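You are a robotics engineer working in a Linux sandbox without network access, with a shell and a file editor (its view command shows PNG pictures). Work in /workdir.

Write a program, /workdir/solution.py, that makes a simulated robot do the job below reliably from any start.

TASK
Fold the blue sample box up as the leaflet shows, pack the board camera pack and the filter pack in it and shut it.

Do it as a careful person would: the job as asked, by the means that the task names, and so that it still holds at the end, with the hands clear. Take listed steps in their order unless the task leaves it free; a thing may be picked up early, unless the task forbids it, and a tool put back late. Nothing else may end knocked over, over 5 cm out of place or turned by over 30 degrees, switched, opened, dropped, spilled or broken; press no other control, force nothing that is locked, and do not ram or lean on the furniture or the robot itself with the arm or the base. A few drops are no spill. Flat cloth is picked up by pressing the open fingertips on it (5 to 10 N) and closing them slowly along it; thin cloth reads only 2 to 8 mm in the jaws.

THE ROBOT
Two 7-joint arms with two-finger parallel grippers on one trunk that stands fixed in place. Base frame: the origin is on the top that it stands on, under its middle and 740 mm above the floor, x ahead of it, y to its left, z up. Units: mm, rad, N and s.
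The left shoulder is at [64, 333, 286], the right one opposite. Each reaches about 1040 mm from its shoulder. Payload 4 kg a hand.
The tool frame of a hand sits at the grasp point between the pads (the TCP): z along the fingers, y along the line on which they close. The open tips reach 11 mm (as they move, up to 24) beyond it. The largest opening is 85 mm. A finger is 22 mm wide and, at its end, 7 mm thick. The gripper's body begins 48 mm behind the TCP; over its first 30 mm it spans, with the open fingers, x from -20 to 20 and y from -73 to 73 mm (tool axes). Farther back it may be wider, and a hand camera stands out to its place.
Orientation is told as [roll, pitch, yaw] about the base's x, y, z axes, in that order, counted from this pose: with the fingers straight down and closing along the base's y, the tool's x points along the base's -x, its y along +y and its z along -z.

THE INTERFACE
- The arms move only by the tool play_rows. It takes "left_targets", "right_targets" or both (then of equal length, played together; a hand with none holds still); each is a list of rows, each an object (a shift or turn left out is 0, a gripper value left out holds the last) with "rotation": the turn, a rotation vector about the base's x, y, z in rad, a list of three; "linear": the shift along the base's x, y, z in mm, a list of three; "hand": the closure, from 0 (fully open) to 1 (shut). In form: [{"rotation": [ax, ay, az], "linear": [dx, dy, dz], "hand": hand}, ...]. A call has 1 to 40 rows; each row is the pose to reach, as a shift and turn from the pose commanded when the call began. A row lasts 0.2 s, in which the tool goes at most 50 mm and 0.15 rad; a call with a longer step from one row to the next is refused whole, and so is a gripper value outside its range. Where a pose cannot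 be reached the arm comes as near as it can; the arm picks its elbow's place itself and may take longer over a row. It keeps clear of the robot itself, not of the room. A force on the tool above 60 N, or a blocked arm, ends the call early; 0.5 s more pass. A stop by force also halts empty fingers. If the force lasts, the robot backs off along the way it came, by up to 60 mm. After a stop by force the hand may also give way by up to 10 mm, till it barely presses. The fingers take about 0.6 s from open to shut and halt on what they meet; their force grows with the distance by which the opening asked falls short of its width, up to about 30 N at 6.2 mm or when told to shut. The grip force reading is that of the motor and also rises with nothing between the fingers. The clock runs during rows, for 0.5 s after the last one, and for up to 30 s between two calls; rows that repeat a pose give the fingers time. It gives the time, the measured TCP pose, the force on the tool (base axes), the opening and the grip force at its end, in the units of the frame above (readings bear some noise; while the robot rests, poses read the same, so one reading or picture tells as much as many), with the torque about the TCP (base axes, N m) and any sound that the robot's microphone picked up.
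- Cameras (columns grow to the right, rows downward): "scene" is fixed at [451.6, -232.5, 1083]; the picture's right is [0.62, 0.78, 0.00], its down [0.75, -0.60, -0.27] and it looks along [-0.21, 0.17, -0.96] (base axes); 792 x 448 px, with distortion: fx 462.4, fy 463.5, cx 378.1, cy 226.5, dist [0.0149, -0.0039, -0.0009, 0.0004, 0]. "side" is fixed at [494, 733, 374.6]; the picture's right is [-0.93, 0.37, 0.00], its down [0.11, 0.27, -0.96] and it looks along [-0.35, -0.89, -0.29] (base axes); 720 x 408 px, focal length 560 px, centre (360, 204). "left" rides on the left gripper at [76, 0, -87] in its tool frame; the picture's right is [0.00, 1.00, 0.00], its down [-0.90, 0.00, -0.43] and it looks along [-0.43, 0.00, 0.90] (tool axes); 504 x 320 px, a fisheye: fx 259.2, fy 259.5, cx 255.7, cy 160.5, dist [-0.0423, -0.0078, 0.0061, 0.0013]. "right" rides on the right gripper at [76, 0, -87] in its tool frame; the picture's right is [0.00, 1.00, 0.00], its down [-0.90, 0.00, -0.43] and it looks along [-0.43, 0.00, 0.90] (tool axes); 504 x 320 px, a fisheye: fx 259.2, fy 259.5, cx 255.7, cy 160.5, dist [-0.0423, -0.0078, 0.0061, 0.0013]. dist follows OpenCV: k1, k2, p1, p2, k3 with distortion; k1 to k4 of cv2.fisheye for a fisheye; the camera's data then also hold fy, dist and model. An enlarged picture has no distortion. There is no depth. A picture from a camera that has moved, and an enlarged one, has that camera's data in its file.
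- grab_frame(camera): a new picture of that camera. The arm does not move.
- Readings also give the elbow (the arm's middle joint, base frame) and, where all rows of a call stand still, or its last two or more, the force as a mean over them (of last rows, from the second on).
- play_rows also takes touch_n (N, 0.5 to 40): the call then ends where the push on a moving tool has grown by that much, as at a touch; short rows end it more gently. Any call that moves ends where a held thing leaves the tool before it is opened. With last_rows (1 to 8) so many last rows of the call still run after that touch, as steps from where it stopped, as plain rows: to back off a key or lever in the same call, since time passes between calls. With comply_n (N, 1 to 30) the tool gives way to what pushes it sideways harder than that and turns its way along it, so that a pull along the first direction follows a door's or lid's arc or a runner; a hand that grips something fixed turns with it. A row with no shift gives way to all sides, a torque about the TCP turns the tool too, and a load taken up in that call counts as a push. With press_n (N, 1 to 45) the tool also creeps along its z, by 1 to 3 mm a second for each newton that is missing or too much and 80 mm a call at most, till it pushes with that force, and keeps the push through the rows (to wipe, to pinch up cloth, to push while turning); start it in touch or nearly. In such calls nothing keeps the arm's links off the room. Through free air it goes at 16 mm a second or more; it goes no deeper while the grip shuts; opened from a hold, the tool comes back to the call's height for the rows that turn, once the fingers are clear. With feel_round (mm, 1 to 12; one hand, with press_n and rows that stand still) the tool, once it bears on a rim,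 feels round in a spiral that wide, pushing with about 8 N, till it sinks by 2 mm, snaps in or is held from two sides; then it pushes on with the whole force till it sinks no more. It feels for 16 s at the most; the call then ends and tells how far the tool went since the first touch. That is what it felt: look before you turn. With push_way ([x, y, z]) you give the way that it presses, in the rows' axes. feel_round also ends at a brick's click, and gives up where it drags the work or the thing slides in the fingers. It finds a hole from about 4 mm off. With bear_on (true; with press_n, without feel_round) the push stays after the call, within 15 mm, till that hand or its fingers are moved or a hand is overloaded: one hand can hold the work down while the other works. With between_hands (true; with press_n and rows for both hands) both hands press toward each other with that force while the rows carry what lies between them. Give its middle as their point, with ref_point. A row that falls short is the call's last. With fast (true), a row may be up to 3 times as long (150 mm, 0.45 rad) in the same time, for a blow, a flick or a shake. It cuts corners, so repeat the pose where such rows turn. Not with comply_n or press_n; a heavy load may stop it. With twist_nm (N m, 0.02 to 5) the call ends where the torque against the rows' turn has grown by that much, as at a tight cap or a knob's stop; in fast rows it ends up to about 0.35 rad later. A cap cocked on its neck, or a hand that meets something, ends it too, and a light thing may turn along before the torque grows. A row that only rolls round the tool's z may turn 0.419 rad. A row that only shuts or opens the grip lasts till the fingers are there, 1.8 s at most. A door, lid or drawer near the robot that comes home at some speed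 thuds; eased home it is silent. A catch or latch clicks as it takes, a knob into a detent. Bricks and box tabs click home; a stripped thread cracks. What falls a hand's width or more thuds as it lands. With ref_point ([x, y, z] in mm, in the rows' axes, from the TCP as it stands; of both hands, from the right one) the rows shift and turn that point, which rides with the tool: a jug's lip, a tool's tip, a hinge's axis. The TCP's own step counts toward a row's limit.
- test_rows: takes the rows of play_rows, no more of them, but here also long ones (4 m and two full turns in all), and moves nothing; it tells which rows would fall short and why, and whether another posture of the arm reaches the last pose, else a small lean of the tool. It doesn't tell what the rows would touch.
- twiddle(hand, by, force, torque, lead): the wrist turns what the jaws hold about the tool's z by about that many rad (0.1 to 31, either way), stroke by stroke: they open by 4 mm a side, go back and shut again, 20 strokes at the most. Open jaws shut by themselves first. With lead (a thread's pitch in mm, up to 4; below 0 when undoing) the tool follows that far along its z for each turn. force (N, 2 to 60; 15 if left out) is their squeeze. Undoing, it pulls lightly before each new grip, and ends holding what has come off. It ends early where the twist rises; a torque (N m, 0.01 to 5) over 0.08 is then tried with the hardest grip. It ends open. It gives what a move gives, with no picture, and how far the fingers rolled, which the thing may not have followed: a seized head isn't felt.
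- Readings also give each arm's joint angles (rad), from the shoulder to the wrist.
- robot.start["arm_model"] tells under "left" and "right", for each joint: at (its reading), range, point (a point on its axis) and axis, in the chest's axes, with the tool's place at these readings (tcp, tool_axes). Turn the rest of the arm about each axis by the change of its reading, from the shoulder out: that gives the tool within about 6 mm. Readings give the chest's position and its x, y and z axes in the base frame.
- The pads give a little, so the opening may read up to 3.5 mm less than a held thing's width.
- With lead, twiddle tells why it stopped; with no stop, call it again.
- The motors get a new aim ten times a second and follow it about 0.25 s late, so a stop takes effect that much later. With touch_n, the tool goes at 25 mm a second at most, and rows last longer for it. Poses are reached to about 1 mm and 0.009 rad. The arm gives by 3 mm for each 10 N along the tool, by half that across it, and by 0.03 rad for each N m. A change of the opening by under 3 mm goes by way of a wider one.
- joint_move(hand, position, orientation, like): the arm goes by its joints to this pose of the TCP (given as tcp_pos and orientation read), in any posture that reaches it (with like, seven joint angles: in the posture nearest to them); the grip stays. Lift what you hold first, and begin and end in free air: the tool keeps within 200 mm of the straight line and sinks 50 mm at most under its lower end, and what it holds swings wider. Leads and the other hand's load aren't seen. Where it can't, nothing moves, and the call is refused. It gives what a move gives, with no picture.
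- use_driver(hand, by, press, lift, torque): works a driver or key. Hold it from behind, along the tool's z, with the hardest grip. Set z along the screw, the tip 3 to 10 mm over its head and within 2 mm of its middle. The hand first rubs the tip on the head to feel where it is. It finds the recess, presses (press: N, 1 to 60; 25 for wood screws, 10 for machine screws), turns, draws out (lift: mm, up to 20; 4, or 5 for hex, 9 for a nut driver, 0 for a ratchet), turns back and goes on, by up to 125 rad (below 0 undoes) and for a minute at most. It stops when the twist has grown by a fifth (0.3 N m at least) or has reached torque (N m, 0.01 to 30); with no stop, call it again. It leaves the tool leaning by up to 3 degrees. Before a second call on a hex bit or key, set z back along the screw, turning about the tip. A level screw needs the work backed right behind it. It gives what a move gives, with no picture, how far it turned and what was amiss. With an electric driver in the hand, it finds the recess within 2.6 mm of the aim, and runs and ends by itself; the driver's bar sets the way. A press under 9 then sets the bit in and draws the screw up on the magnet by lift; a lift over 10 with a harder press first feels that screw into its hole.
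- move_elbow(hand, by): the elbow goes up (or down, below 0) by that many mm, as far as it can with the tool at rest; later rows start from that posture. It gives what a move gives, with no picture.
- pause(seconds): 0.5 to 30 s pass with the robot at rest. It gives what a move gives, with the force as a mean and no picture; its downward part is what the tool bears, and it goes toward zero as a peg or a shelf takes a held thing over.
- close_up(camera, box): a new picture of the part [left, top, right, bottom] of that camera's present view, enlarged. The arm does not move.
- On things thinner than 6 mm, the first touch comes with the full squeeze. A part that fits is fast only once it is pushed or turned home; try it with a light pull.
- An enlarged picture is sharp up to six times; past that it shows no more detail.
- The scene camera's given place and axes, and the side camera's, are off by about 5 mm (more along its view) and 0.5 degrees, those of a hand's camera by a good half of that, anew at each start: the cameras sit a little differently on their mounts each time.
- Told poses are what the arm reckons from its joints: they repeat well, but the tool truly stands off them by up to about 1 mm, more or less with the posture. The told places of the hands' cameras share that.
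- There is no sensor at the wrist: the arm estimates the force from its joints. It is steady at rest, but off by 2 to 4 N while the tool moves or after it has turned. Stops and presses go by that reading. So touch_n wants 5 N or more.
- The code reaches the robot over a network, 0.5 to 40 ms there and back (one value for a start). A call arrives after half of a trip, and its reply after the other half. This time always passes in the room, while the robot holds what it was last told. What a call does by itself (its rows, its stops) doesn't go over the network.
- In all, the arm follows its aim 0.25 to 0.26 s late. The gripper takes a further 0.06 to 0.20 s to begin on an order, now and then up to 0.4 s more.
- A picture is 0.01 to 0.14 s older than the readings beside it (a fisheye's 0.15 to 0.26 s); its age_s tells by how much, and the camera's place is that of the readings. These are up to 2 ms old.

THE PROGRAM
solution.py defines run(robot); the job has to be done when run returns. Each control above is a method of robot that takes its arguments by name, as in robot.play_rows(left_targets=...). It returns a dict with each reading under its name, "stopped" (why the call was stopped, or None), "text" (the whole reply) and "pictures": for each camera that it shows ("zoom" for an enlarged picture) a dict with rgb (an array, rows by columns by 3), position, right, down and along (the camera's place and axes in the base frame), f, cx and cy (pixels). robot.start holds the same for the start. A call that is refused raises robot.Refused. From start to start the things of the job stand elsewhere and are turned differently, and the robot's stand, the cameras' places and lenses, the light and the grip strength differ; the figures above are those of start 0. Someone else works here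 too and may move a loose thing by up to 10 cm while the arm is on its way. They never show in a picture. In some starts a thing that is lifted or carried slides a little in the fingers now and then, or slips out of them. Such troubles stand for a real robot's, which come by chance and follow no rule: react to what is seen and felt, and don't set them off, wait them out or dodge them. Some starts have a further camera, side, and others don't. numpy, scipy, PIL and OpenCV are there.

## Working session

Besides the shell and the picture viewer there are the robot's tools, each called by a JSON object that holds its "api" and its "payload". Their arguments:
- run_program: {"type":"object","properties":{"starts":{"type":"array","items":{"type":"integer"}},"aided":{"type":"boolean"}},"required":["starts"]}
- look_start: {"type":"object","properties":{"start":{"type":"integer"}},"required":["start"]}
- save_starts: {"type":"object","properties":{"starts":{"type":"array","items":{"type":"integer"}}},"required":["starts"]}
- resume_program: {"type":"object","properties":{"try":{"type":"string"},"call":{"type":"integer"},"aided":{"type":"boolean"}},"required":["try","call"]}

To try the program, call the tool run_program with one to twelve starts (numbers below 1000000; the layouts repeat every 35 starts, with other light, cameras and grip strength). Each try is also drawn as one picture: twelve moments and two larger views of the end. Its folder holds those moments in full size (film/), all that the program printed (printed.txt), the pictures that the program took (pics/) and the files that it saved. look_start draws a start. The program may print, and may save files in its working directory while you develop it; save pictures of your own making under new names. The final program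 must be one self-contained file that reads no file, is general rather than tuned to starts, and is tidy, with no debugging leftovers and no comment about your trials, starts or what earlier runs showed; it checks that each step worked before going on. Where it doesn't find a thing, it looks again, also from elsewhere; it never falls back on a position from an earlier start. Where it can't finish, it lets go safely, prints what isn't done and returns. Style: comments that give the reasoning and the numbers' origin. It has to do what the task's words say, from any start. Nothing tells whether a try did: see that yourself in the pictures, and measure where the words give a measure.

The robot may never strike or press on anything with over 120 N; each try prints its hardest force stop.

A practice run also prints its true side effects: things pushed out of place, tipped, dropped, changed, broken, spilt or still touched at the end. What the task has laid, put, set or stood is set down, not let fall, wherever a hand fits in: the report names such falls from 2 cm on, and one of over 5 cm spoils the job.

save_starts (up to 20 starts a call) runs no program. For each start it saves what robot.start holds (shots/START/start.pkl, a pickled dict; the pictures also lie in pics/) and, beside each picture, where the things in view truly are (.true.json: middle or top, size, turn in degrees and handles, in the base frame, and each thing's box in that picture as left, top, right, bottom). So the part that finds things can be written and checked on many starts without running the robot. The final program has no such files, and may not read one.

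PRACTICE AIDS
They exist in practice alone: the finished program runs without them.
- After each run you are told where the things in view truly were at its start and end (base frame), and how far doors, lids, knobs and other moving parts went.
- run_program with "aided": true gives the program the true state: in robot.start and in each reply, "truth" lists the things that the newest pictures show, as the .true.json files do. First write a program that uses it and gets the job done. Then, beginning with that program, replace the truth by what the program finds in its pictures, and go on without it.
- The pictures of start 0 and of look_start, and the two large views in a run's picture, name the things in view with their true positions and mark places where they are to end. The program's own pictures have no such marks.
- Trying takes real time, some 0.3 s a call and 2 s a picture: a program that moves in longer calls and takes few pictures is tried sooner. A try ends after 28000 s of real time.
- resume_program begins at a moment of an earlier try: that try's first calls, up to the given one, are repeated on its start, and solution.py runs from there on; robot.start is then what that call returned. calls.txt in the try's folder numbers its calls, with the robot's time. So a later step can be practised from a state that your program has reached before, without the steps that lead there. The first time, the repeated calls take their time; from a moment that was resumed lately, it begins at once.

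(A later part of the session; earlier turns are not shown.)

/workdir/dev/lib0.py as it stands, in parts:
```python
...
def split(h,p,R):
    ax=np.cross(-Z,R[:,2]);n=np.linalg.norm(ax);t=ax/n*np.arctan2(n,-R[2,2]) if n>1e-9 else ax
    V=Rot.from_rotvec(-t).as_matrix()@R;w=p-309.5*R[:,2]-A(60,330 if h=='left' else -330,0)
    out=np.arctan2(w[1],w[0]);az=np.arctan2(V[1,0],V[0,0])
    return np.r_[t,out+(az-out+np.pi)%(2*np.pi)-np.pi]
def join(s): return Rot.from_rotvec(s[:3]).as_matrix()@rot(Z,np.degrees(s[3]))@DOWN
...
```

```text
truly, at the end (base frame, mm): blue sample box middle [268.0, 39.0, 2.0], turned 90.0 degrees; board camera pack middle [262.0, 81.0, 13.0], turned 180.0 degrees; blue sample box inside top [264.0, 39.0, 3.0], turned 90.0 degrees; filter pack middle [263.0, 9.0, 12.0], turned 1.0 degrees; blue sample box right wall top middle [268.0, 125.0, 63.0], turned to 90.3 degrees (shut 90.0, open 0.0); blue sample box right front ear middle [298.0, 125.0, 31.0], turned to 89.5 degrees (shut 90.0, open 0.0); blue sample box right outer wall middle [268.0, 128.0, 32.0], turned to 89.5 degrees (shut 90.0, open 0.0); blue sample box right inner wall middle [268.0, 121.0, 33.0], turned to 89.0 degrees (shut 90.0, open 0.0); blue sample box right lid wing middle [267.0, 116.0, 38.0], turned to 92.2 degrees (shut 90.0, open 0.0); blue sample box right back ear middle [238.0, 125.0, 30.0], turned to 89.5 degrees (shut 90.0, open 0.0); blue sample box left wall top middle [267.0, -46.0, 63.0], turned to 88.6 degrees (shut 90.0, open 0.0); blue sample box lid middle [267.0, 39.0, 60.0], turned to 91.3 degrees (shut 90.0, open 0.0); blue sample box left front ear middle [298.0, -46.0, 31.0], turned to 89.5 degrees (shut 90.0, open 0.0); blue sample box left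 outer wall middle [267.0, -49.0, 32.0], turned to 89.5 degrees (shut 90.0, open 0.0); blue sample box front wall middle [322.0, 39.0, 32.0], turned to 89.1 degrees (shut 90.0, open 0.0); blue sample box tuck flap middle [319.0, 39.0, 31.0], turned to 88.3 degrees (shut 90.0, open 0.0)
truly, parts that move: blue sample box front wall turns from 90 (shut) to 0 (open) degrees: 0 at the start, -8.9 to 145.9 on the way, 89.1 at the end; blue sample box right front ear turns from 90 (shut) to 0 (open) degrees: -0 at the start, -21.1 to 147.5 on the way, 89.5 at the end; blue sample box left front ear turns from 90 (shut) to 0 (open) degrees: -0 at the start, -21.1 to 147.1 on the way, 89.5 at the end; blue sample box left inner wall turns from 90 (shut) to 0 (open) degrees: 0 at the start, 0 to 109.2 on the way, 90.7 at the end; blue sample box left wall top turns from 90 (shut) to 0 (open) degrees: 0 at the start, -0.3 to 99 on the way, 88.6 at the end; blue sample box left outer wall turns from 90 (shut) to 0 (open) degrees: -0 at the start, -0.7 to 90.4 on the way, 89.5 at the end; blue sample box left back ear turns from 90 (shut) to 0 (open) degrees: 0 at the start, -34.5 to 141.9 on the way, 89.5 at the end; blue sample box left lid wing turns from 90 (shut) to 0 (open) degrees: 0 at the start, 0 to 159.4 on the way, 93.6 at the end
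The box is folded, packed and shut.

start 761: the program ran to its end; ended at 922 s after 462 calls; force stops 0; side effects: none; picture: runs/068_start761/film.png
truly, at the start (base frame, mm): blue sample box middle [94.0, -157.0, 2.0], turned -102.0 degrees; board camera pack middle [61.0, 193.0, 10.0], turned -129.0 degrees; blue sample box inside top [98.0, -158.0, 3.0], turned -102.0 degrees; filter pack middle [206.0, -406.0, 9.0], turned 76.0 degrees; leaflet middle [464.0, -68.0, 133.0], turned -84.0 degrees; blue sample box left lid wing middle [278.0, -94.0, 2.0], turned to 0.0 degrees (shut 90.0, open 0.0); blue sample box left back ear middle [197.0, -68.0, 2.0], turned to 0.0 degrees (shut 90.0, open 0.0); blue sample box tuck flap middle [335.0, -207.0, 2.0], turned to -0.0 degrees (shut 90.0, open 0.0); blue sample box lid middle [258.0, -191.0, 2.0], turned to -0.0 degrees (shut 90.0, open 0.0); blue sample box left inner wall middle [132.0, 25.0, 2.0], turned to 0.0 degrees (shut 90.0, open 0.0); blue sample box back wall middle [177.0, -174.0, 2.0], turned to -0.0 degrees (shut 90.0, open 0.0); blue sample box left wall top middle [125.0, -8.0, 2.0], turned to 0.0 degrees (shut 90.0, open 0.0); blue sample box left outer wall middle [118.0, -41.0, 2.0], turned to -0.0 degrees (shut 90.0, open 0.0); blue sample box right lid wing middle [238.0, -289.0, 2.0], turned to 0.0 degrees (shut 90.0, open 0.0); blue sample box right back ear middle [153.0, -281.0, 2.0], turned to 0.0 degrees (shut 90.0, open 0.0); blue sample box left front ear middle [34.0, -34.0, 2.0], turned to -0.0 degrees (shut 90.0, open 0.0)
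truly, at the end (base frame, mm): blue sample box middle [267.0, 40.0, 2.0], turned 90.0 degrees; board camera pack middle [262.0, 81.0, 13.0], turned -1.0 degrees; blue sample box inside top [263.0, 40.0, 3.0], turned 90.0 degrees; filter pack middle [261.0, 10.0, 12.0], turned 1.0 degrees; blue sample box right wall top middle [268.0, 125.0, 62.0], turned to 91.1 degrees (shut 90.0, open 0.0); blue sample box right outer wall middle [268.0, 128.0, 32.0], turned to 89.5 degrees (shut 90.0, open 0.0); blue sample box right inner wall middle [268.0, 121.0, 32.0], turned to 88.2 degrees (shut 90.0, open 0.0); blue sample box right lid wing middle [267.0, 116.0, 38.0], turned to 92.9 degrees (shut 90.0, open 0.0); blue sample box right back ear middle [238.0, 125.0, 30.0], turned to 89.5 degrees (shut 90.0, open 0.0); leaflet middle [468.0, -67.0, 133.0], turned -85.0 degrees; blue sample box left wall top middle [267.0, -46.0, 62.0], turned to 91.1 degrees (shut 90.0, open 0.0); blue sample box lid middle [267.0, 40.0, 61.0], turned to 90.9 degrees (shut 90.0, open 0.0); blue sample box left front ear middle [298.0, -46.0, 31.0], turned to 89.5 degrees (shut 90.0, open 0.0); blue sample box left outer wall middle [267.0, -49.0, 32.0], turned to 89.5 degrees (shut 90.0, open 0.0); blue sample box front wall middle [322.0, 39.0, 32.0], turned to 89.1 degrees (shut 90.0, open 0.0); blue sample box tuck flap middle [319.0, 39.0, 32.0], turned to 88.7 degrees (shut 90.0, open 0.0)
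truly, parts that move: blue sample box left lid wing turns from 90 (shut) to 0 (open) degrees: 0 at the start, -0.1 to 160.3 on the way, 94.2 at the end; blue sample box left back ear turns from 90 (shut) to 0 (open) degrees: 0 at the start, -33.4 to 141 on the way, 89.5 at the end; blue sample box tuck flap turns from 90 (shut) to 0 (open) degrees: -0 at the start, -0 to 111.4 on the way, 88.7 at the end; blue sample box lid turns from 90 (shut) to 0 (open) degrees: -0 at the start, -2.8 to 90.9 on the way, 90.9 at the end; blue sample box left inner wall turns from 90 (shut) to 0 (open) degrees: 0 at the start, 0 to 109.6 on the way, 88.2 at the end; blue sample box back wall turns from 90 (shut) to 0 (open) degrees: -0 at the start, -0.1 to 149.8 on the way, 86.1 at the end; blue sample box left wall top turns from 90 (shut) to 0 (open) degrees: 0 at the start, -0.2 to 99.1 on the way, 91.1 at the end; blue sample box left outer wall turns from 90 (shut) to 0 (open) degrees: -0 at the start, -0.8 to 90.4 on the way, 89.5 at the end
The box is folded, packed and shut.

start 766: the program ran to its end; ended at 992 s after 478 calls; force stops 0; side effects: none; picture: runs/068_start766/film.png
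truly, at the start (base frame, mm): blue sample box middle [31.0, 161.0, 2.0], turned -72.0 degrees; board camera pack middle [157.0, 450.0, 10.0], turned -127.0 degrees; blue sample box inside top [34.0, 162.0, 3.0], turned -72.0 degrees; filter pack middle [-3.0, -113.0, 9.0], turned -123.0 degrees; leaflet middle [423.0, 115.0, 133.0], turned -86.0 degrees; blue sample box right lid wing middle [221.0, 118.0, 2.0], turned to 0.0 degrees (shut 90.0, open 0.0); blue sample box tuck flap middle [265.0, 236.0, 2.0], turned to -0.0 degrees (shut 90.0, open 0.0); blue sample box lid middle [190.0, 212.0, 2.0], turned to -0.0 degrees (shut 90.0, open 0.0); blue sample box right back ear middle [143.0, 83.0, 2.0], turned to 0.0 degrees (shut 90.0, open 0.0); blue sample box back wall middle [111.0, 187.0, 2.0], turned to -0.0 degrees (shut 90.0, open 0.0); blue sample box right inner wall middle [87.0, -16.0, 2.0], turned to 0.0 degrees (shut 90.0, open 0.0); blue sample box right wall top middle [77.0, 16.0, 2.0], turned to 0.0 degrees (shut 90.0, open 0.0); blue sample box right outer wall middle [67.0, 48.0, 2.0], turned to -0.0 degrees (shut 90.0, open 0.0); blue sample box left lid wing middle [160.0, 307.0, 2.0], turned to 0.0 degrees (shut 90.0, open 0.0)
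truly, at the end (base frame, mm): blue sample box middle [267.0, 38.0, 2.0], turned 90.0 degrees; board camera pack middle [259.0, 80.0, 13.0], turned -177.0 degrees; blue sample box inside top [263.0, 38.0, 3.0], turned 90.0 degrees; filter pack middle [261.0, 10.0, 12.0], turned -1.0 degrees; leaflet middle [452.0, 121.0, 133.0], turned -87.0 degrees; blue sample box right wall top middle [267.0, 123.0, 63.0], turned to 90.5 degrees (shut 90.0, open 0.0); blue sample box right outer wall middle [267.0, 127.0, 32.0], turned to 89.5 degrees (shut 90.0, open 0.0); blue sample box right inner wall middle [267.0, 120.0, 33.0], turned to 88.8 degrees (shut 90.0, open 0.0); blue sample box right lid wing middle [266.0, 114.0, 39.0], turned to 94.3 degrees (shut 90.0, open 0.0); blue sample box right back ear middle [237.0, 123.0, 30.0], turned to 89.5 degrees (shut 90.0, open 0.0); blue sample box left wall top middle [266.0, -47.0, 63.0], turned to 89.9 degrees (shut 90.0, open 0.0); blue sample box lid middle [266.0, 38.0, 61.0], turned to 90.5 degrees (shut 90.0, open 0.0); blue sample box left front ear middle [297.0, -47.0, 31.0], turned to 89.5 degrees (shut 90.0, open 0.0); blue sample box left outer wall middle [266.0, -50.0, 32.0], turned to 89.5 degrees (shut 90.0, open 0.0); blue sample box front wall middle [321.0, 38.0, 32.0], turned to 89.1 degrees (shut 90.0, open 0.0); blue sample box tuck flap middle [318.0, 38.0, 32.0], turned to 89.1 degrees (shut 90.0, open 0.0)
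truly, parts that move: blue sample box right lid wing turns from 90 (shut) to 0 (open) degrees: 0 at the start, 0 to 160.6 on the way, 94.3 at the end; blue sample box tuck flap turns from 90 (shut) to 0 (open) degrees: -0 at the start, -0 to 109.2 on the way, 89.1 at the end; blue sample box lid turns from 90 (shut) to 0 (open) degrees: -0 at the start, -2.8 to 90.5 on the way, 90.5 at the end; blue sample box right back ear turns from 90 (shut) to 0 (open) degrees: 0 at the start, -41.4 to 141.5 on the way, 89.5 at the end; blue sample box back wall turns from 90 (shut) to 0 (open) degrees: -0 at the start, -0.1 to 151.8 on the way, 86.4 at the end; blue sample box right inner wall turns from 90 (shut) to 0 (open) degrees: 0 at the start, -0.1 to 109.2 on the way, 88.8 at the end; blue sample box right wall top turns from 90 (shut) to 0 (open) degrees: 0 at the start, -0.4 to 99.3 on the way, 90.5 at the end; blue sample box right outer wall turns from 90 (shut) to 0 (open) degrees: -0 at the start, -0.3 to 90.4 on the way, 89.5 at the end
Setback: the right hand cannot reach its place
While backing off, the right hand cannot reach its place
The box is folded, packed and shut.

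start 768: the program ran to its end; ended at 946 s after 472 calls; force stops 0; side effects: none; picture: runs/068_start768/film.png
truly, at the start (base frame, mm): blue sample box middle [85.0, 164.0, 2.0], turned -72.0 degrees; board camera pack middle [224.0, 469.0, 10.0], turned 41.0 degrees; blue sample box inside top [89.0, 166.0, 3.0], turned -72.0 degrees; filter pack middle [191.0, -206.0, 9.0], turned 154.0 degrees; leaflet middle [471.0, 184.0, 133.0], turned -90.0 degrees; blue sample box right lid wing middle [276.0, 123.0, 2.0], turned to 0.0 degrees (shut 90.0, open 0.0); blue sample box right back ear middle [198.0, 87.0, 2.0], turned to 0.0 degrees (shut 90.0, open 0.0); blue sample box right inner wall middle [144.0, -12.0, 2.0], turned to 0.0 degrees (shut 90.0, open 0.0); blue sample box right wall top middle [133.0, 19.0, 2.0], turned to 0.0 degrees (shut 90.0, open 0.0); blue sample box tuck flap middle [319.0, 242.0, 2.0], turned to -0.0 degrees (shut 90.0, open 0.0); blue sample box lid middle [244.0, 217.0, 2.0], turned to -0.0 degrees (shut 90.0, open 0.0); blue sample box right outer wall middle [123.0, 52.0, 2.0], turned to -0.0 degrees (shut 90.0, open 0.0); blue sample box back wall middle [166.0, 191.0, 2.0], turned to -0.0 degrees (shut 90.0, open 0.0); blue sample box left lid wing middle [213.0, 312.0, 2.0], turned to 0.0 degrees (shut 90.0, open 0.0); blue sample box right front ear middle [41.0, 35.0, 2.0], turned to -0.0 degrees (shut 90.0, open 0.0)
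truly, at the end (base frame, mm): blue sample box middle [266.0, 38.0, 2.0], turned 90.0 degrees; board camera pack middle [259.0, 82.0, 13.0], turned 0.0 degrees; blue sample box inside top [262.0, 38.0, 3.0], turned 90.0 degrees; filter pack middle [260.0, 8.0, 12.0], turned 179.0 degrees; leaflet middle [471.0, 184.0, 133.0], turned -90.0 degrees; blue sample box right wall top middle [266.0, 124.0, 62.0], turned to 91.7 degrees (shut 90.0, open 0.0); blue sample box right outer wall middle [266.0, 127.0, 32.0], turned to 89.5 degrees (shut 90.0, open 0.0); blue sample box right inner wall middle [266.0, 120.0, 32.0], turned to 87.6 degrees (shut 90.0, open 0.0); blue sample box right lid wing middle [264.0, 114.0, 38.0], turned to 94.5 degrees (shut 90.0, open 0.0); blue sample box right back ear middle [236.0, 124.0, 31.0], turned to 89.5 degrees (shut 90.0, open 0.0); blue sample box left wall top middle [265.0, -47.0, 63.0], turned to 89.6 degrees (shut 90.0, open 0.0); blue sample box left front ear middle [295.0, -47.0, 31.0], turned to 89.5 degrees (shut 90.0, open 0.0); blue sample box lid middle [264.0, 38.0, 60.0], turned to 92.7 degrees (shut 90.0, open 0.0); blue sample box left outer wall middle [265.0, -50.0, 32.0], turned to 89.5 degrees (shut 90.0, open 0.0); blue sample box front wall middle [320.0, 38.0, 32.0], turned to 89.8 degrees (shut 90.0, open 0.0); blue sample box tuck flap middle [316.0, 38.0, 31.0], turned to 86.8 degrees (shut 90.0, open 0.0)
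truly, parts that move: blue sample box right lid wing turns from 90 (shut) to 0 (open) degrees: 0 at the start, -0.3 to 160.9 on the way, 94.5 at the end; blue sample box right back ear turns from 90 (shut) to 0 (open) degrees: 0 at the start, -39.3 to 140.4 on the way, 89.5 at the end; blue sample box right inner wall turns from 90 (shut) to 0 (open) degrees: 0 at the start, -0.1 to 109.3 on the way, 87.6 at the end; blue sample box right wall top turns from 90 (shut) to 0 (open) degrees: 0 at the start, -0.1 to 98.8 on the way, 91.7 at the end; blue sample box tuck flap turns from 90 (shut) to 0 (open) degrees: -0 at the start, -0 to 111.2 on the way, 86.8 at the end; blue sample box lid turns from 90 (shut) to 0 (open) degrees: -0 at the start, -2.4 to 92.7 on the way, 92.7 at the end; blue sample box right outer wall turns from 90 (shut) to 0 (open) degrees: -0 at the start, -0.3 to 90.4 on the way, 89.5 at the end; blue sample box back wall turns from 90 (shut) to 0 (open) degrees: -0 at the start, -0 to 151.2 on the way, 86.5 at the end
The box is folded, packed and shut.

start 759: the program ran to its end; ended at 815 s after 397 calls; force stops 0; side effects: none; picture: runs/068_start759/film.png
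truly, at the start (base frame, mm): blue sample box middle [195.0, -58.0, 2.0], turned 121.0 degrees; board camera pack middle [230.0, -406.0, 10.0], turned -59.0 degrees; blue sample box inside top [191.0, -61.0, 3.0], turned 121.0 degrees; filter pack middle [184.0, 201.0, 9.0], turned -26.0 degrees; blue sample box left front ear middle [322.0, -108.0, 2.0], turned to -0.0 degrees (shut 90.0, open 0.0); blue sample box front wall middle [267.0, -15.0, 2.0], turned to 0.0 degrees (shut 90.0, open 0.0); blue sample box left wall top middle [274.0, -189.0, 2.0], turned to 0.0 degrees (shut 90.0, open 0.0); blue sample box left inner wall middle [291.0, -217.0, 2.0], turned to 0.0 degrees (shut 90.0, open 0.0); blue sample box left outer wall middle [257.0, -160.0, 2.0], turned to -0.0 degrees (shut 90.0, open 0.0)
truly, at the end (base frame, mm): blue sample box middle [266.0, 39.0, 2.0], turned 90.0 degrees; board camera pack middle [261.0, 82.0, 13.0], turned 1.0 degrees; blue sample box inside top [262.0, 39.0, 3.0], turned 90.0 degrees; filter pack middle [262.0, 8.0, 12.0], turned 1.0 degrees; blue sample box right wall top middle [266.0, 124.0, 62.0], turned to 92.0 degrees (shut 90.0, open 0.0); blue sample box right front ear middle [297.0, 124.0, 31.0], turned to 89.5 degrees (shut 90.0, open 0.0); blue sample box right outer wall middle [266.0, 127.0, 32.0], turned to 89.5 degrees (shut 90.0, open 0.0); blue sample box right inner wall middle [266.0, 120.0, 32.0], turned to 87.3 degrees (shut 90.0, open 0.0); blue sample box right lid wing middle [264.0, 115.0, 38.0], turned to 92.1 degrees (shut 90.0, open 0.0); blue sample box right back ear middle [236.0, 124.0, 31.0], turned to 89.5 degrees (shut 90.0, open 0.0); blue sample box left wall top middle [266.0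, -46.0, 62.0], turned to 92.5 degrees (shut 90.0, open 0.0); blue sample box lid middle [264.0, 39.0, 60.0], turned to 93.0 degrees (shut 90.0, open 0.0); blue sample box left front ear middle [296.0, -46.0, 31.0], turned to 89.5 degrees (shut 90.0, open 0.0); blue sample box left outer wall middle [266.0, -50.0, 32.0], turned to 89.5 degrees (shut 90.0, open 0.0); blue sample box front wall middle [320.0, 39.0, 32.0], turned to 89.7 degrees (shut 90.0, open 0.0); blue sample box tuck flap middle [317.0, 39.0, 31.0], turned to 86.4 degrees (shut 90.0, open 0.0)
truly, parts that move: blue sample box left front ear turns from 90 (shut) to 0 (open) degrees: -0 at the start, -20.6 to 148.4 on the way, 89.5 at the end; blue sample box front wall turns from 90 (shut) to 0 (open) degrees: 0 at the start, -9.1 to 145.7 on the way, 89.7 at the end; blue sample box left wall top turns from 90 (shut) to 0 (open) degrees: 0 at the start, -0.2 to 99.2 on the way, 92.5 at the end; blue sample box left inner wall turns from 90 (shut) to 0 (open) degrees: 0 at the start, 0 to 109.9 on the way, 86.8 at the end; blue sample box left outer wall turns from 90 (shut) to 0 (open) degrees: -0 at the start, -0.8 to 90.4 on the way, 89.5 at the end; blue sample box left back ear turns from 90 (shut) to 0 (open) degrees: 0 at the start, -47.1 to 142.3 on the way, 89.5 at the end; blue sample box left lid wing turns from 90 (shut) to 0 (open) degrees: 0 at the start, -0.1 to 160.6 on the way, 94.5 at the end; blue sample box right front ear turns from 90 (shut) to 0 (open) degrees: -0 at the start, -20.6 to 147.6 on the way, 89.5 at the end
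Setback: the left hand lost its hold
The box is folded, packed and shut.

start 764: the program ran to its end; ended at 751 s after 364 calls; force stops 0; side effects: none; picture: runs/068_start764/film.png
truly, at the start (base frame, mm): blue sample box middle [146.0, 63.0, 2.0], turned 102.0 degrees; board camera pack middle [84.0, -229.0, 10.0], turned 30.0 degrees; blue sample box inside top [142.0, 62.0, 3.0], turned 102.0 degrees; filter pack middle [206.0, 298.0, 9.0], turned -46.0 degrees; blue sample box left front ear middle [250.0, -25.0, 2.0], turned to -0.0 degrees (shut 90.0, open 0.0); blue sample box front wall middle [228.0, 81.0, 2.0], turned to 0.0 degrees (shut 90.0, open 0.0); blue sample box left inner wall middle [185.0, -119.0, 2.0], turned to 0.0 degrees (shut 90.0, open 0.0); blue sample box left wall top middle [178.0, -86.0, 2.0], turned to 0.0 degrees (shut 90.0, open 0.0); blue sample box left outer wall middle [171.0, -53.0, 2.0], turned to -0.0 degrees (shut 90.0, open 0.0); blue sample box right front ear middle [204.0, 187.0, 2.0], turned to -0.0 degrees (shut 90.0, open 0.0); blue sample box left back ear middle [88.0, -60.0, 2.0], turned to 0.0 degrees (shut 90.0, open 0.0)
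truly, at the end (base frame, mm): blue sample box middle [267.0, 39.0, 2.0], turned 90.0 degrees; board camera pack middle [262.0, 81.0, 13.0], turned 2.0 degrees; blue sample box inside top [263.0, 39.0, 3.0], turned 90.0 degrees; filter pack middle [263.0, 8.0, 12.0], turned 1.0 degrees; blue sample box right wall top middle [267.0, 124.0, 62.0], turned to 91.5 degrees (shut 90.0, open 0.0); blue sample box right front ear middle [298.0, 124.0, 31.0], turned to 89.5 degrees (shut 90.0, open 0.0); blue sample box right outer wall middle [267.0, 128.0, 32.0], turned to 89.6 degrees (shut 90.0, open 0.0); blue sample box right inner wall middle [267.0, 120.0, 32.0], turned to 87.9 degrees (shut 90.0, open 0.0); blue sample box right lid wing middle [266.0, 115.0, 38.0], turned to 92.7 degrees (shut 90.0, open 0.0); blue sample box right back ear middle [238.0, 124.0, 30.0], turned to 89.5 degrees (shut 90.0, open 0.0); blue sample box left wall top middle [267.0, -46.0, 62.0], turned to 92.0 degrees (shut 90.0, open 0.0); blue sample box lid middle [267.0, 39.0, 60.0], turned to 91.3 degrees (shut 90.0, open 0.0); blue sample box left front ear middle [298.0, -46.0, 31.0], turned to 89.5 degrees (shut 90.0, open 0.0); blue sample box left outer wall middle [267.0, -49.0, 32.0], turned to 89.6 degrees (shut 90.0, open 0.0); blue sample box front wall middle [322.0, 39.0, 32.0], turned to 89.1 degrees (shut 90.0, open 0.0); blue sample box tuck flap middle [319.0, 39.0, 31.0], turned to 88.3 degrees (shut 90.0, open 0.0)
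truly, parts that move: blue sample box left front ear turns from 90 (shut) to 0 (open) degrees: -0 at the start, -21.9 to 146.8 on the way, 89.5 at the end; blue sample box front wall turns from 90 (shut) to 0 (open) degrees: 0 at the start, -7.9 to 146.2 on the way, 89.1 at the end; blue sample box left inner wall turns from 90 (shut) to 0 (open) degrees: 0 at the start, 0 to 109 on the way, 87.3 at the end; blue sample box left wall top turns from 90 (shut) to 0 (open) degrees: 0 at the start, -0.2 to 98.9 on the way, 92 at the end; blue sample box left outer wall turns from 90 (shut) to 0 (open) degrees: -0 at the start, -0.7 to 90.4 on the way, 89.6 at the end; blue sample box right front ear turns from 90 (shut) to 0 (open) degrees: -0 at the start, -21.9 to 148.3 on the way, 89.5 at the end; blue sample box left back ear turns from 90 (shut) to 0 (open) degrees: 0 at the start, -29.8 to 140 on the way, 89.5 at the end; blue sample box right inner wall turns from 90 (shut) to 0 (open) degrees: 0 at the start, -0.1 to 110.3 on the way, 87.9 at the end
The box is folded, packed and shut.

start 779: the program ran to its end; ended at 735 s after 353 calls; force stops 0; side effects: none; picture: runs/068_start779/film.png
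truly, at the start (base frame, mm): blue sample box middle [306.0, -145.0, 2.0], turned 93.0 degrees; board camera pack middle [205.0, -430.0, 10.0], turned 144.0 degrees; blue sample box inside top [302.0, -146.0, 3.0], turned 93.0 degrees; filter pack middle [268.0, 149.0, 9.0], turned -35.0 degrees; blue sample box front wall middle [390.0, -142.0, 2.0], turned to 0.0 degrees (shut 90.0, open 0.0); blue sample box right front ear middle [384.0, -33.0, 2.0], turned to -0.0 degrees (shut 90.0, open 0.0); blue sample box left front ear middle [394.0, -250.0, 2.0], turned to -0.0 degrees (shut 90.0, open 0.0); blue sample box right outer wall middle [300.0, -27.0, 2.0], turned to -0.0 degrees (shut 90.0, open 0.0); blue sample box left inner wall middle [314.0, -331.0, 2.0], turned to 0.0 degrees (shut 90.0, open 0.0); blue sample box right wall top middle [299.0, 7.0, 2.0], turned to 0.0 degrees (shut 90.0, open 0.0); blue sample box right inner wall middle [297.0, 41.0, 2.0], turned to 0.0 degrees (shut 90.0, open 0.0); blue sample box left wall top middle [313.0, -298.0, 2.0], turned to 0.0 degrees (shut 90.0, open 0.0); blue sample box left outer wall middle [311.0, -264.0, 2.0], turned to -0.0 degrees (shut 90.0, open 0.0); blue sample box back wall middle [221.0, -149.0, 2.0], turned to -0.0 degrees (shut 90.0, open 0.0); blue sample box right back ear middle [218.0, -41.0, 2.0], turned to 0.0 degrees (shut 90.0, open 0.0); blue sample box left back ear middle [228.0, -258.0, 2.0], turned to 0.0 degrees (shut 90.0, open 0.0)
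truly, at the end (base frame, mm): blue sample box middle [266.0, 39.0, 2.0], turned 90.0 degrees; board camera pack middle [259.0, 81.0, 13.0], turned -179.0 degrees; blue sample box inside top [262.0, 39.0, 3.0], turned 90.0 degrees; filter pack middle [262.0, 9.0, 12.0], turned 1.0 degrees; blue sample box right wall top middle [265.0, 125.0, 63.0], turned to 90.4 degrees (shut 90.0, open 0.0); blue sample box right front ear middle [296.0, 125.0, 31.0], turned to 89.5 degrees (shut 90.0, open 0.0); blue sample box right outer wall middle [265.0, 128.0, 32.0], turned to 89.5 degrees (shut 90.0, open 0.0); blue sample box right inner wall middle [265.0, 121.0, 33.0], turned to 88.9 degrees (shut 90.0, open 0.0); blue sample box right lid wing middle [265.0, 115.0, 38.0], turned to 92.9 degrees (shut 90.0, open 0.0); blue sample box right back ear middle [236.0, 124.0, 30.0], turned to 89.5 degrees (shut 90.0, open 0.0); blue sample box left wall top middle [266.0, -46.0, 63.0], turned to 89.9 degrees (shut 90.0, open 0.0); blue sample box lid middle [266.0, 39.0, 60.0], turned to 91.1 degrees (shut 90.0, open 0.0); blue sample box left front ear middle [297.0, -46.0, 31.0], turned to 89.5 degrees (shut 90.0, open 0.0); blue sample box left outer wall middle [266.0, -49.0, 32.0], turned to 89.5 degrees (shut 90.0, open 0.0); blue sample box front wall middle [320.0, 40.0, 32.0], turned to 89.1 degrees (shut 90.0, open 0.0); blue sample box tuck flap middle [317.0, 40.0, 31.0], turned to 88.4 degrees (shut 90.0, open 0.0)
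truly, parts that move: blue sample box front wall turns from 90 (shut) to 0 (open) degrees: 0 at the start, -9.1 to 144.9 on the way, 89.1 at the end; blue sample box right front ear turns from 90 (shut) to 0 (open) degrees: -0 at the start, -18.5 to 149.5 on the way, 89.5 at the end; blue sample box left front ear turns from 90 (shut) to 0 (open) degrees: -0 at the start, -18.5 to 147.5 on the way, 89.5 at the end; blue sample box right outer wall turns from 90 (shut) to 0 (open) degrees: -0 at the start, -0.3 to 90.4 on the way, 89.5 at the end; blue sample box left inner wall turns from 90 (shut) to 0 (open) degrees: 0 at the start, 0 to 108.6 on the way, 89.5 at the end; blue sample box right wall top turns from 90 (shut) to 0 (open) degrees: 0 at the start, 0 to 99.2 on the way, 90.4 at the end; blue sample box right inner wall turns from 90 (shut) to 0 (open) degrees: 0 at the start, 0 to 108.9 on the way, 88.9 at the end; blue sample box left wall top turns from 90 (shut) to 0 (open) degrees: 0 at the start, -0.2 to 99.1 on the way, 89.9 at the end
Setback: the left hand cannot reach its place
The box is folded, packed and shut.
```

```bash
cd /workdir/dev; cat m61.py; ls ../runs/068_start779 ../runs/068_start779/film; for s in 766 779 759; do echo == $s; cat ../runs/068_start$s/printed.txt; done; grep -n "cannot reach" -B12 -A3 src/3_arms.py | head -80
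```

```text
import glob, cv2, numpy as np
ims=[]
for d in sorted(glob.glob('/workdir/runs/061_*')):
    f=sorted(glob.glob(d+'/pics/*_right.png'))[-1]
    im=cv2.imread(f)[20:190,30:270]
    im=cv2.resize(im,None,fx=1.5,fy=1.5,interpolation=cv2.INTER_CUBIC)
    cv2.putText(im,d[-3:],(4,18),0,0.6,(0,255,255),2)
    ims.append(im)
rows=[np.hstack(ims[i:i+4]) for i in range(0,12,4)]
cv2.imwrite('a.png',np.vstack(rows))
../runs/068_start779:
calls.txt
film
film.png
pics
printed.txt
solution.py

../runs/068_start779/film:
00_0s.png
01_38s.png
02_66s.png
03_101s.png
04_130s.png
05_163s.png
06_234s.png
07_292s.png
08_371s.png
09_460s.png
10_635s.png
11_735s.png
== 766
Setback: the right hand cannot reach its place
While backing off, the right hand cannot reach its place
The box is folded, packed and shut.
== 779
Setback: the left hand cannot reach its place
The box is folded, packed and shut.
== 759
Setback: the left hand lost its hold
The box is folded, packed and shut.
233-            elif "as much as was asked" in reply["text"]:
234-                return True
235-            elif "left the tool" in reply["text"] and restarts < 4:
236-                # Card that only leant on a finger ends a call this way too: go on from there.
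237-                restarts += 1
238-                done = int(reply["text"].split("stopped in row")[1].split()[0])
239-                rest = {hand: own[max(0, done - 1):] or own[-1:] for hand, own in rows.items()}
240-                rows = self.rows(rest, 240)
241-            else:
242-                raise Trouble(f"a move was stopped: {reply['stopped']}")
243-        for hand, way in ways.items():
244-            if "press_n" not in options and np.linalg.norm(self.aim[hand][0] - way[-1][0]) > 12:
245:                raise Trouble(f"the {hand} hand cannot reach its place")
246-        return False
247-
248-    def move(self, hand, *waypoints, **options):
```

```bash
cd /workdir/runs; python3 - <<'E'
def seq(s): return [l.split() for l in open(f'068_start{s}/calls.txt')]
import difflib
a=seq(744);b=seq(779)
A=[x[3] for x in a];B=[x[3] for x in b]
for t in difflib.SequenceMatcher(None,A,B,autojunk=False).get_opcodes():
    if t[0]!='equal': print(t,[' '.join(x[:4]) for x in a[t[1]:t[2]]][:3],[' '.join(x[:4]) for x in b[t[3]:t[4]]][:12])
E
grep -v "play_rows$\|pause$\|grab_frame$\|move_elbow$" 068_start779/calls.txt 068_start766/calls.txt | head -30
```

```text
('insert', 0, 0, 0, 4) [] ['1 1.4 s play_rows', '2 7.0 s play_rows', '3 8.6 s move_elbow', '4 13.9 s play_rows']
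('delete', 38, 39, 42, 42) ['39 86.4 s play_rows'] []
('delete', 42, 52, 45, 45) ['43 96.2 s play_rows', '44 97.4 s play_rows', '45 99.2 s play_rows'] []
('delete', 238, 239, 231, 231) ['239 510.5 s play_rows'] []
('delete', 273, 274, 265, 265) ['274 571.4 s move_elbow'] []
068_start779/calls.txt:6 16.3 s joint_move
068_start779/calls.txt:7 17.3 s joint_move
068_start766/calls.txt:2 7.2 s joint_move
068_start766/calls.txt:3 13.5 s joint_move
068_start766/calls.txt:53 123.5 s joint_move
```

```bash
cd /workdir/dev; sed -i 's/061_/068_/' m61.py; python3 m61.py; python3 - <<'E'
import glob,cv2,numpy as np
ims=[]
for d in sorted(glob.glob('/workdir/runs/068_*')):
    im=cv2.imread(sorted(glob.glob(d+'/film/*.png'))[-1]);im=cv2.resize(im,(480,int(im.shape[0]*480/im.shape[1])),interpolation=cv2.INTER_AREA)
    im=cv2.resize(im,(480,300));cv2.putText(im,d[-3:],(4,18),0,0.6,(0,255,255),2);ims.append(im)
cv2.imwrite('b.png',np.vstack([np.hstack(ims[i:i+4]) for i in range(0,12,4)]))
E
md5sum ../solution.py ../runs/068_start744/solution.py
```

```text
2e264387482e2c8ea0ab173535f70985  ../solution.py
2e264387482e2c8ea0ab173535f70985  ../runs/068_start744/solution.py
```

View /workdir/dev/a.png

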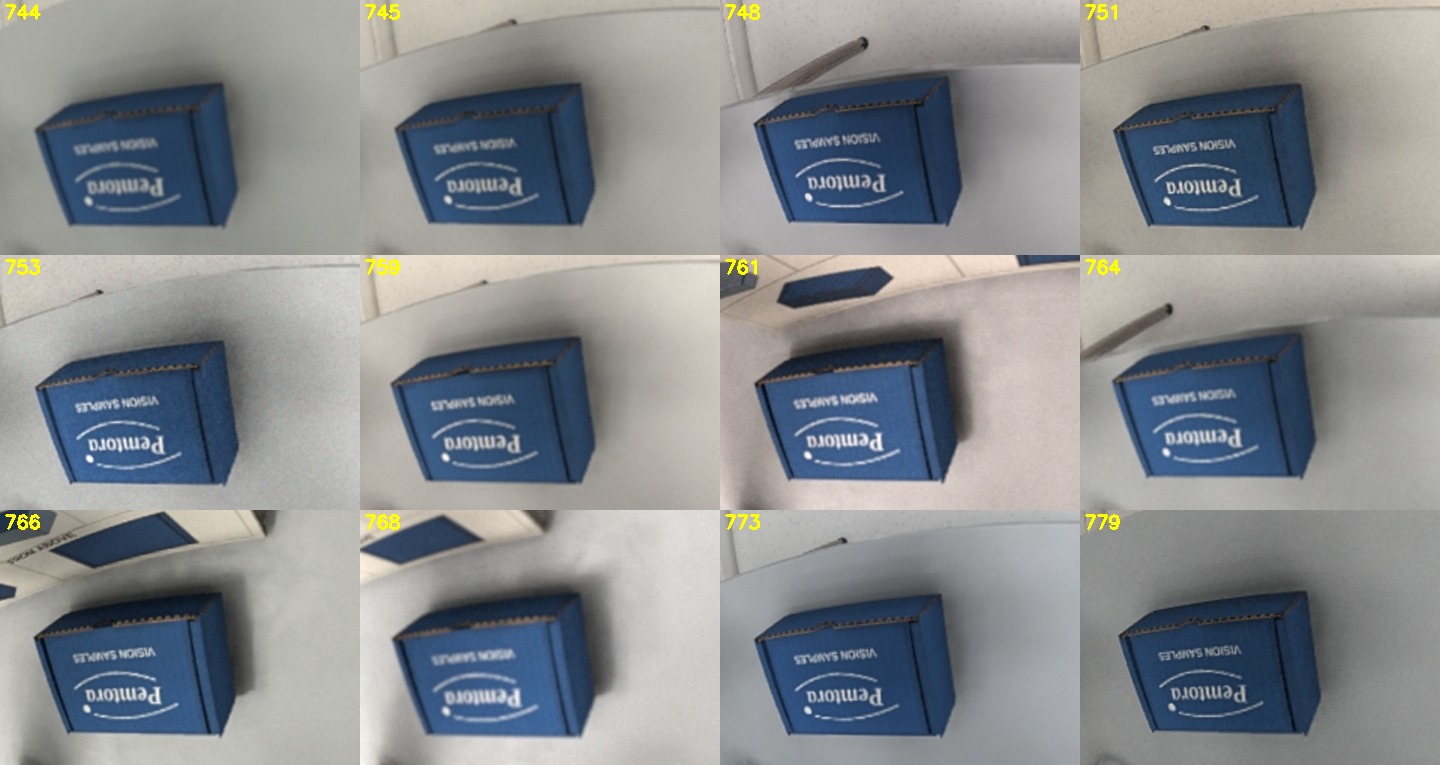

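View /workdir/dev/b.png

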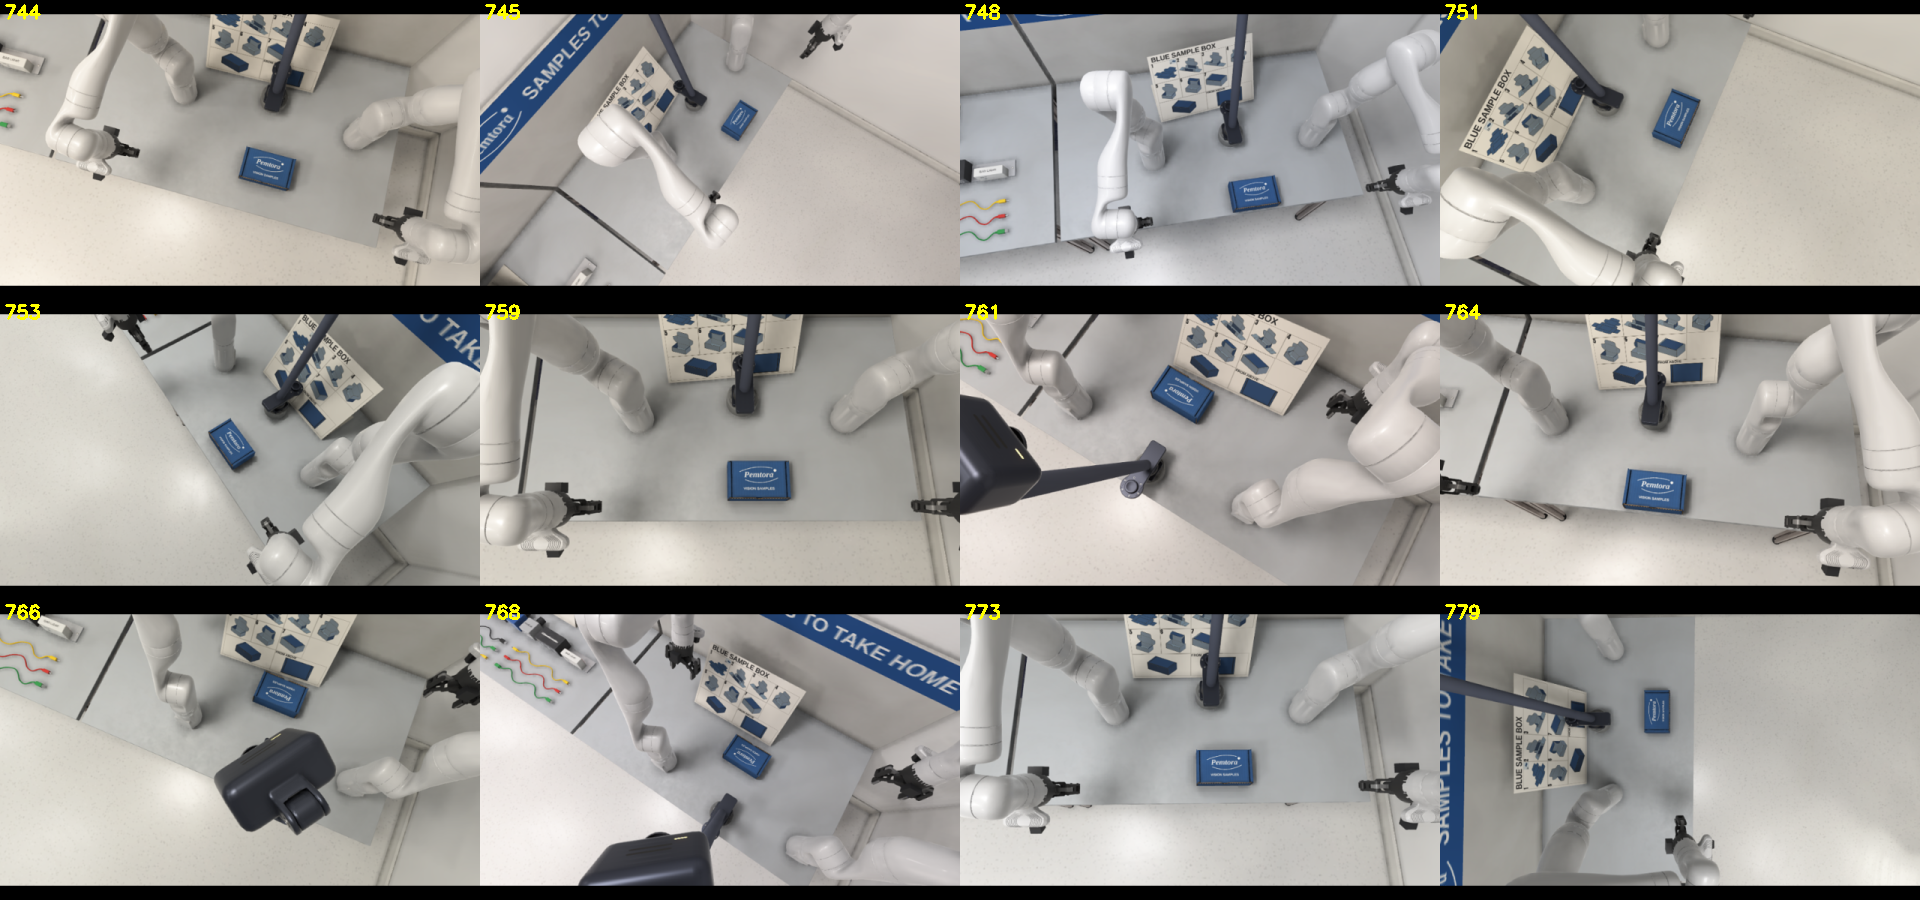

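```bash
cd /workdir; wc -l solution.py; grep -n "^import\|^from" solution.py; grep -nE "open\(|imread|imwrite|pickle|json|truth|np\.load|np\.save|STOP|RESUME|Proxy" solution.py; grep -niE "#.*(trial|\btry\b|tries|earlier run|start [0-9]|layout|debug)" solution.py; grep -n "print(" solution.py; head -22 solution.py
```

```text
1953 solution.py
16:import time
17:from functools import partial
19:import cv2
20:import numpy as np
21:from scipy.optimize import least_squares, minimize
22:from scipy.spatial.transform import Rotation
1158:        # The balls round the hand are generous, so in a corner a tight plan is worth a try.
906:                    print("While backing off,", trouble)
1941:                print("Setback:", trouble)
1951:            print("Not done:", "; ".join(words for words, _, _ in steps[number:]))
1953:    print("The box is folded, packed and shut.")
"""Fold the blue sample box as its leaflet shows, pack the two packs and shut it.

Lengths are in mm, angles in degrees, forces in N.  Most moves are written in the
box frame: origin on the table under the middle of the box's floor, x along its
long side, y toward the lid, z up.  The box is folded with its lid toward the
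robot, so the box's +x side (side = +1) is the left arm's and -x the right arm's.

Creased card springs back to about 0.6 of the angle at which it was held for a
few seconds, so whatever has to stand square by itself is first folded to 150.

The waypoints follow from the blank's die cut and from the hand's shape: shut, the
fingertips are 22 wide and 14 thick, and the links, the palm and the camera behind
them have to pass the card that already stands.  One hand holds the box while the
other folds; every step ends with a check by sight, by feel or by the tabs' clicks.
"""
import time
from functools import partial

import cv2
import numpy as np
from scipy.optimize import least_squares, minimize
from scipy.spatial.transform import Rotation
```

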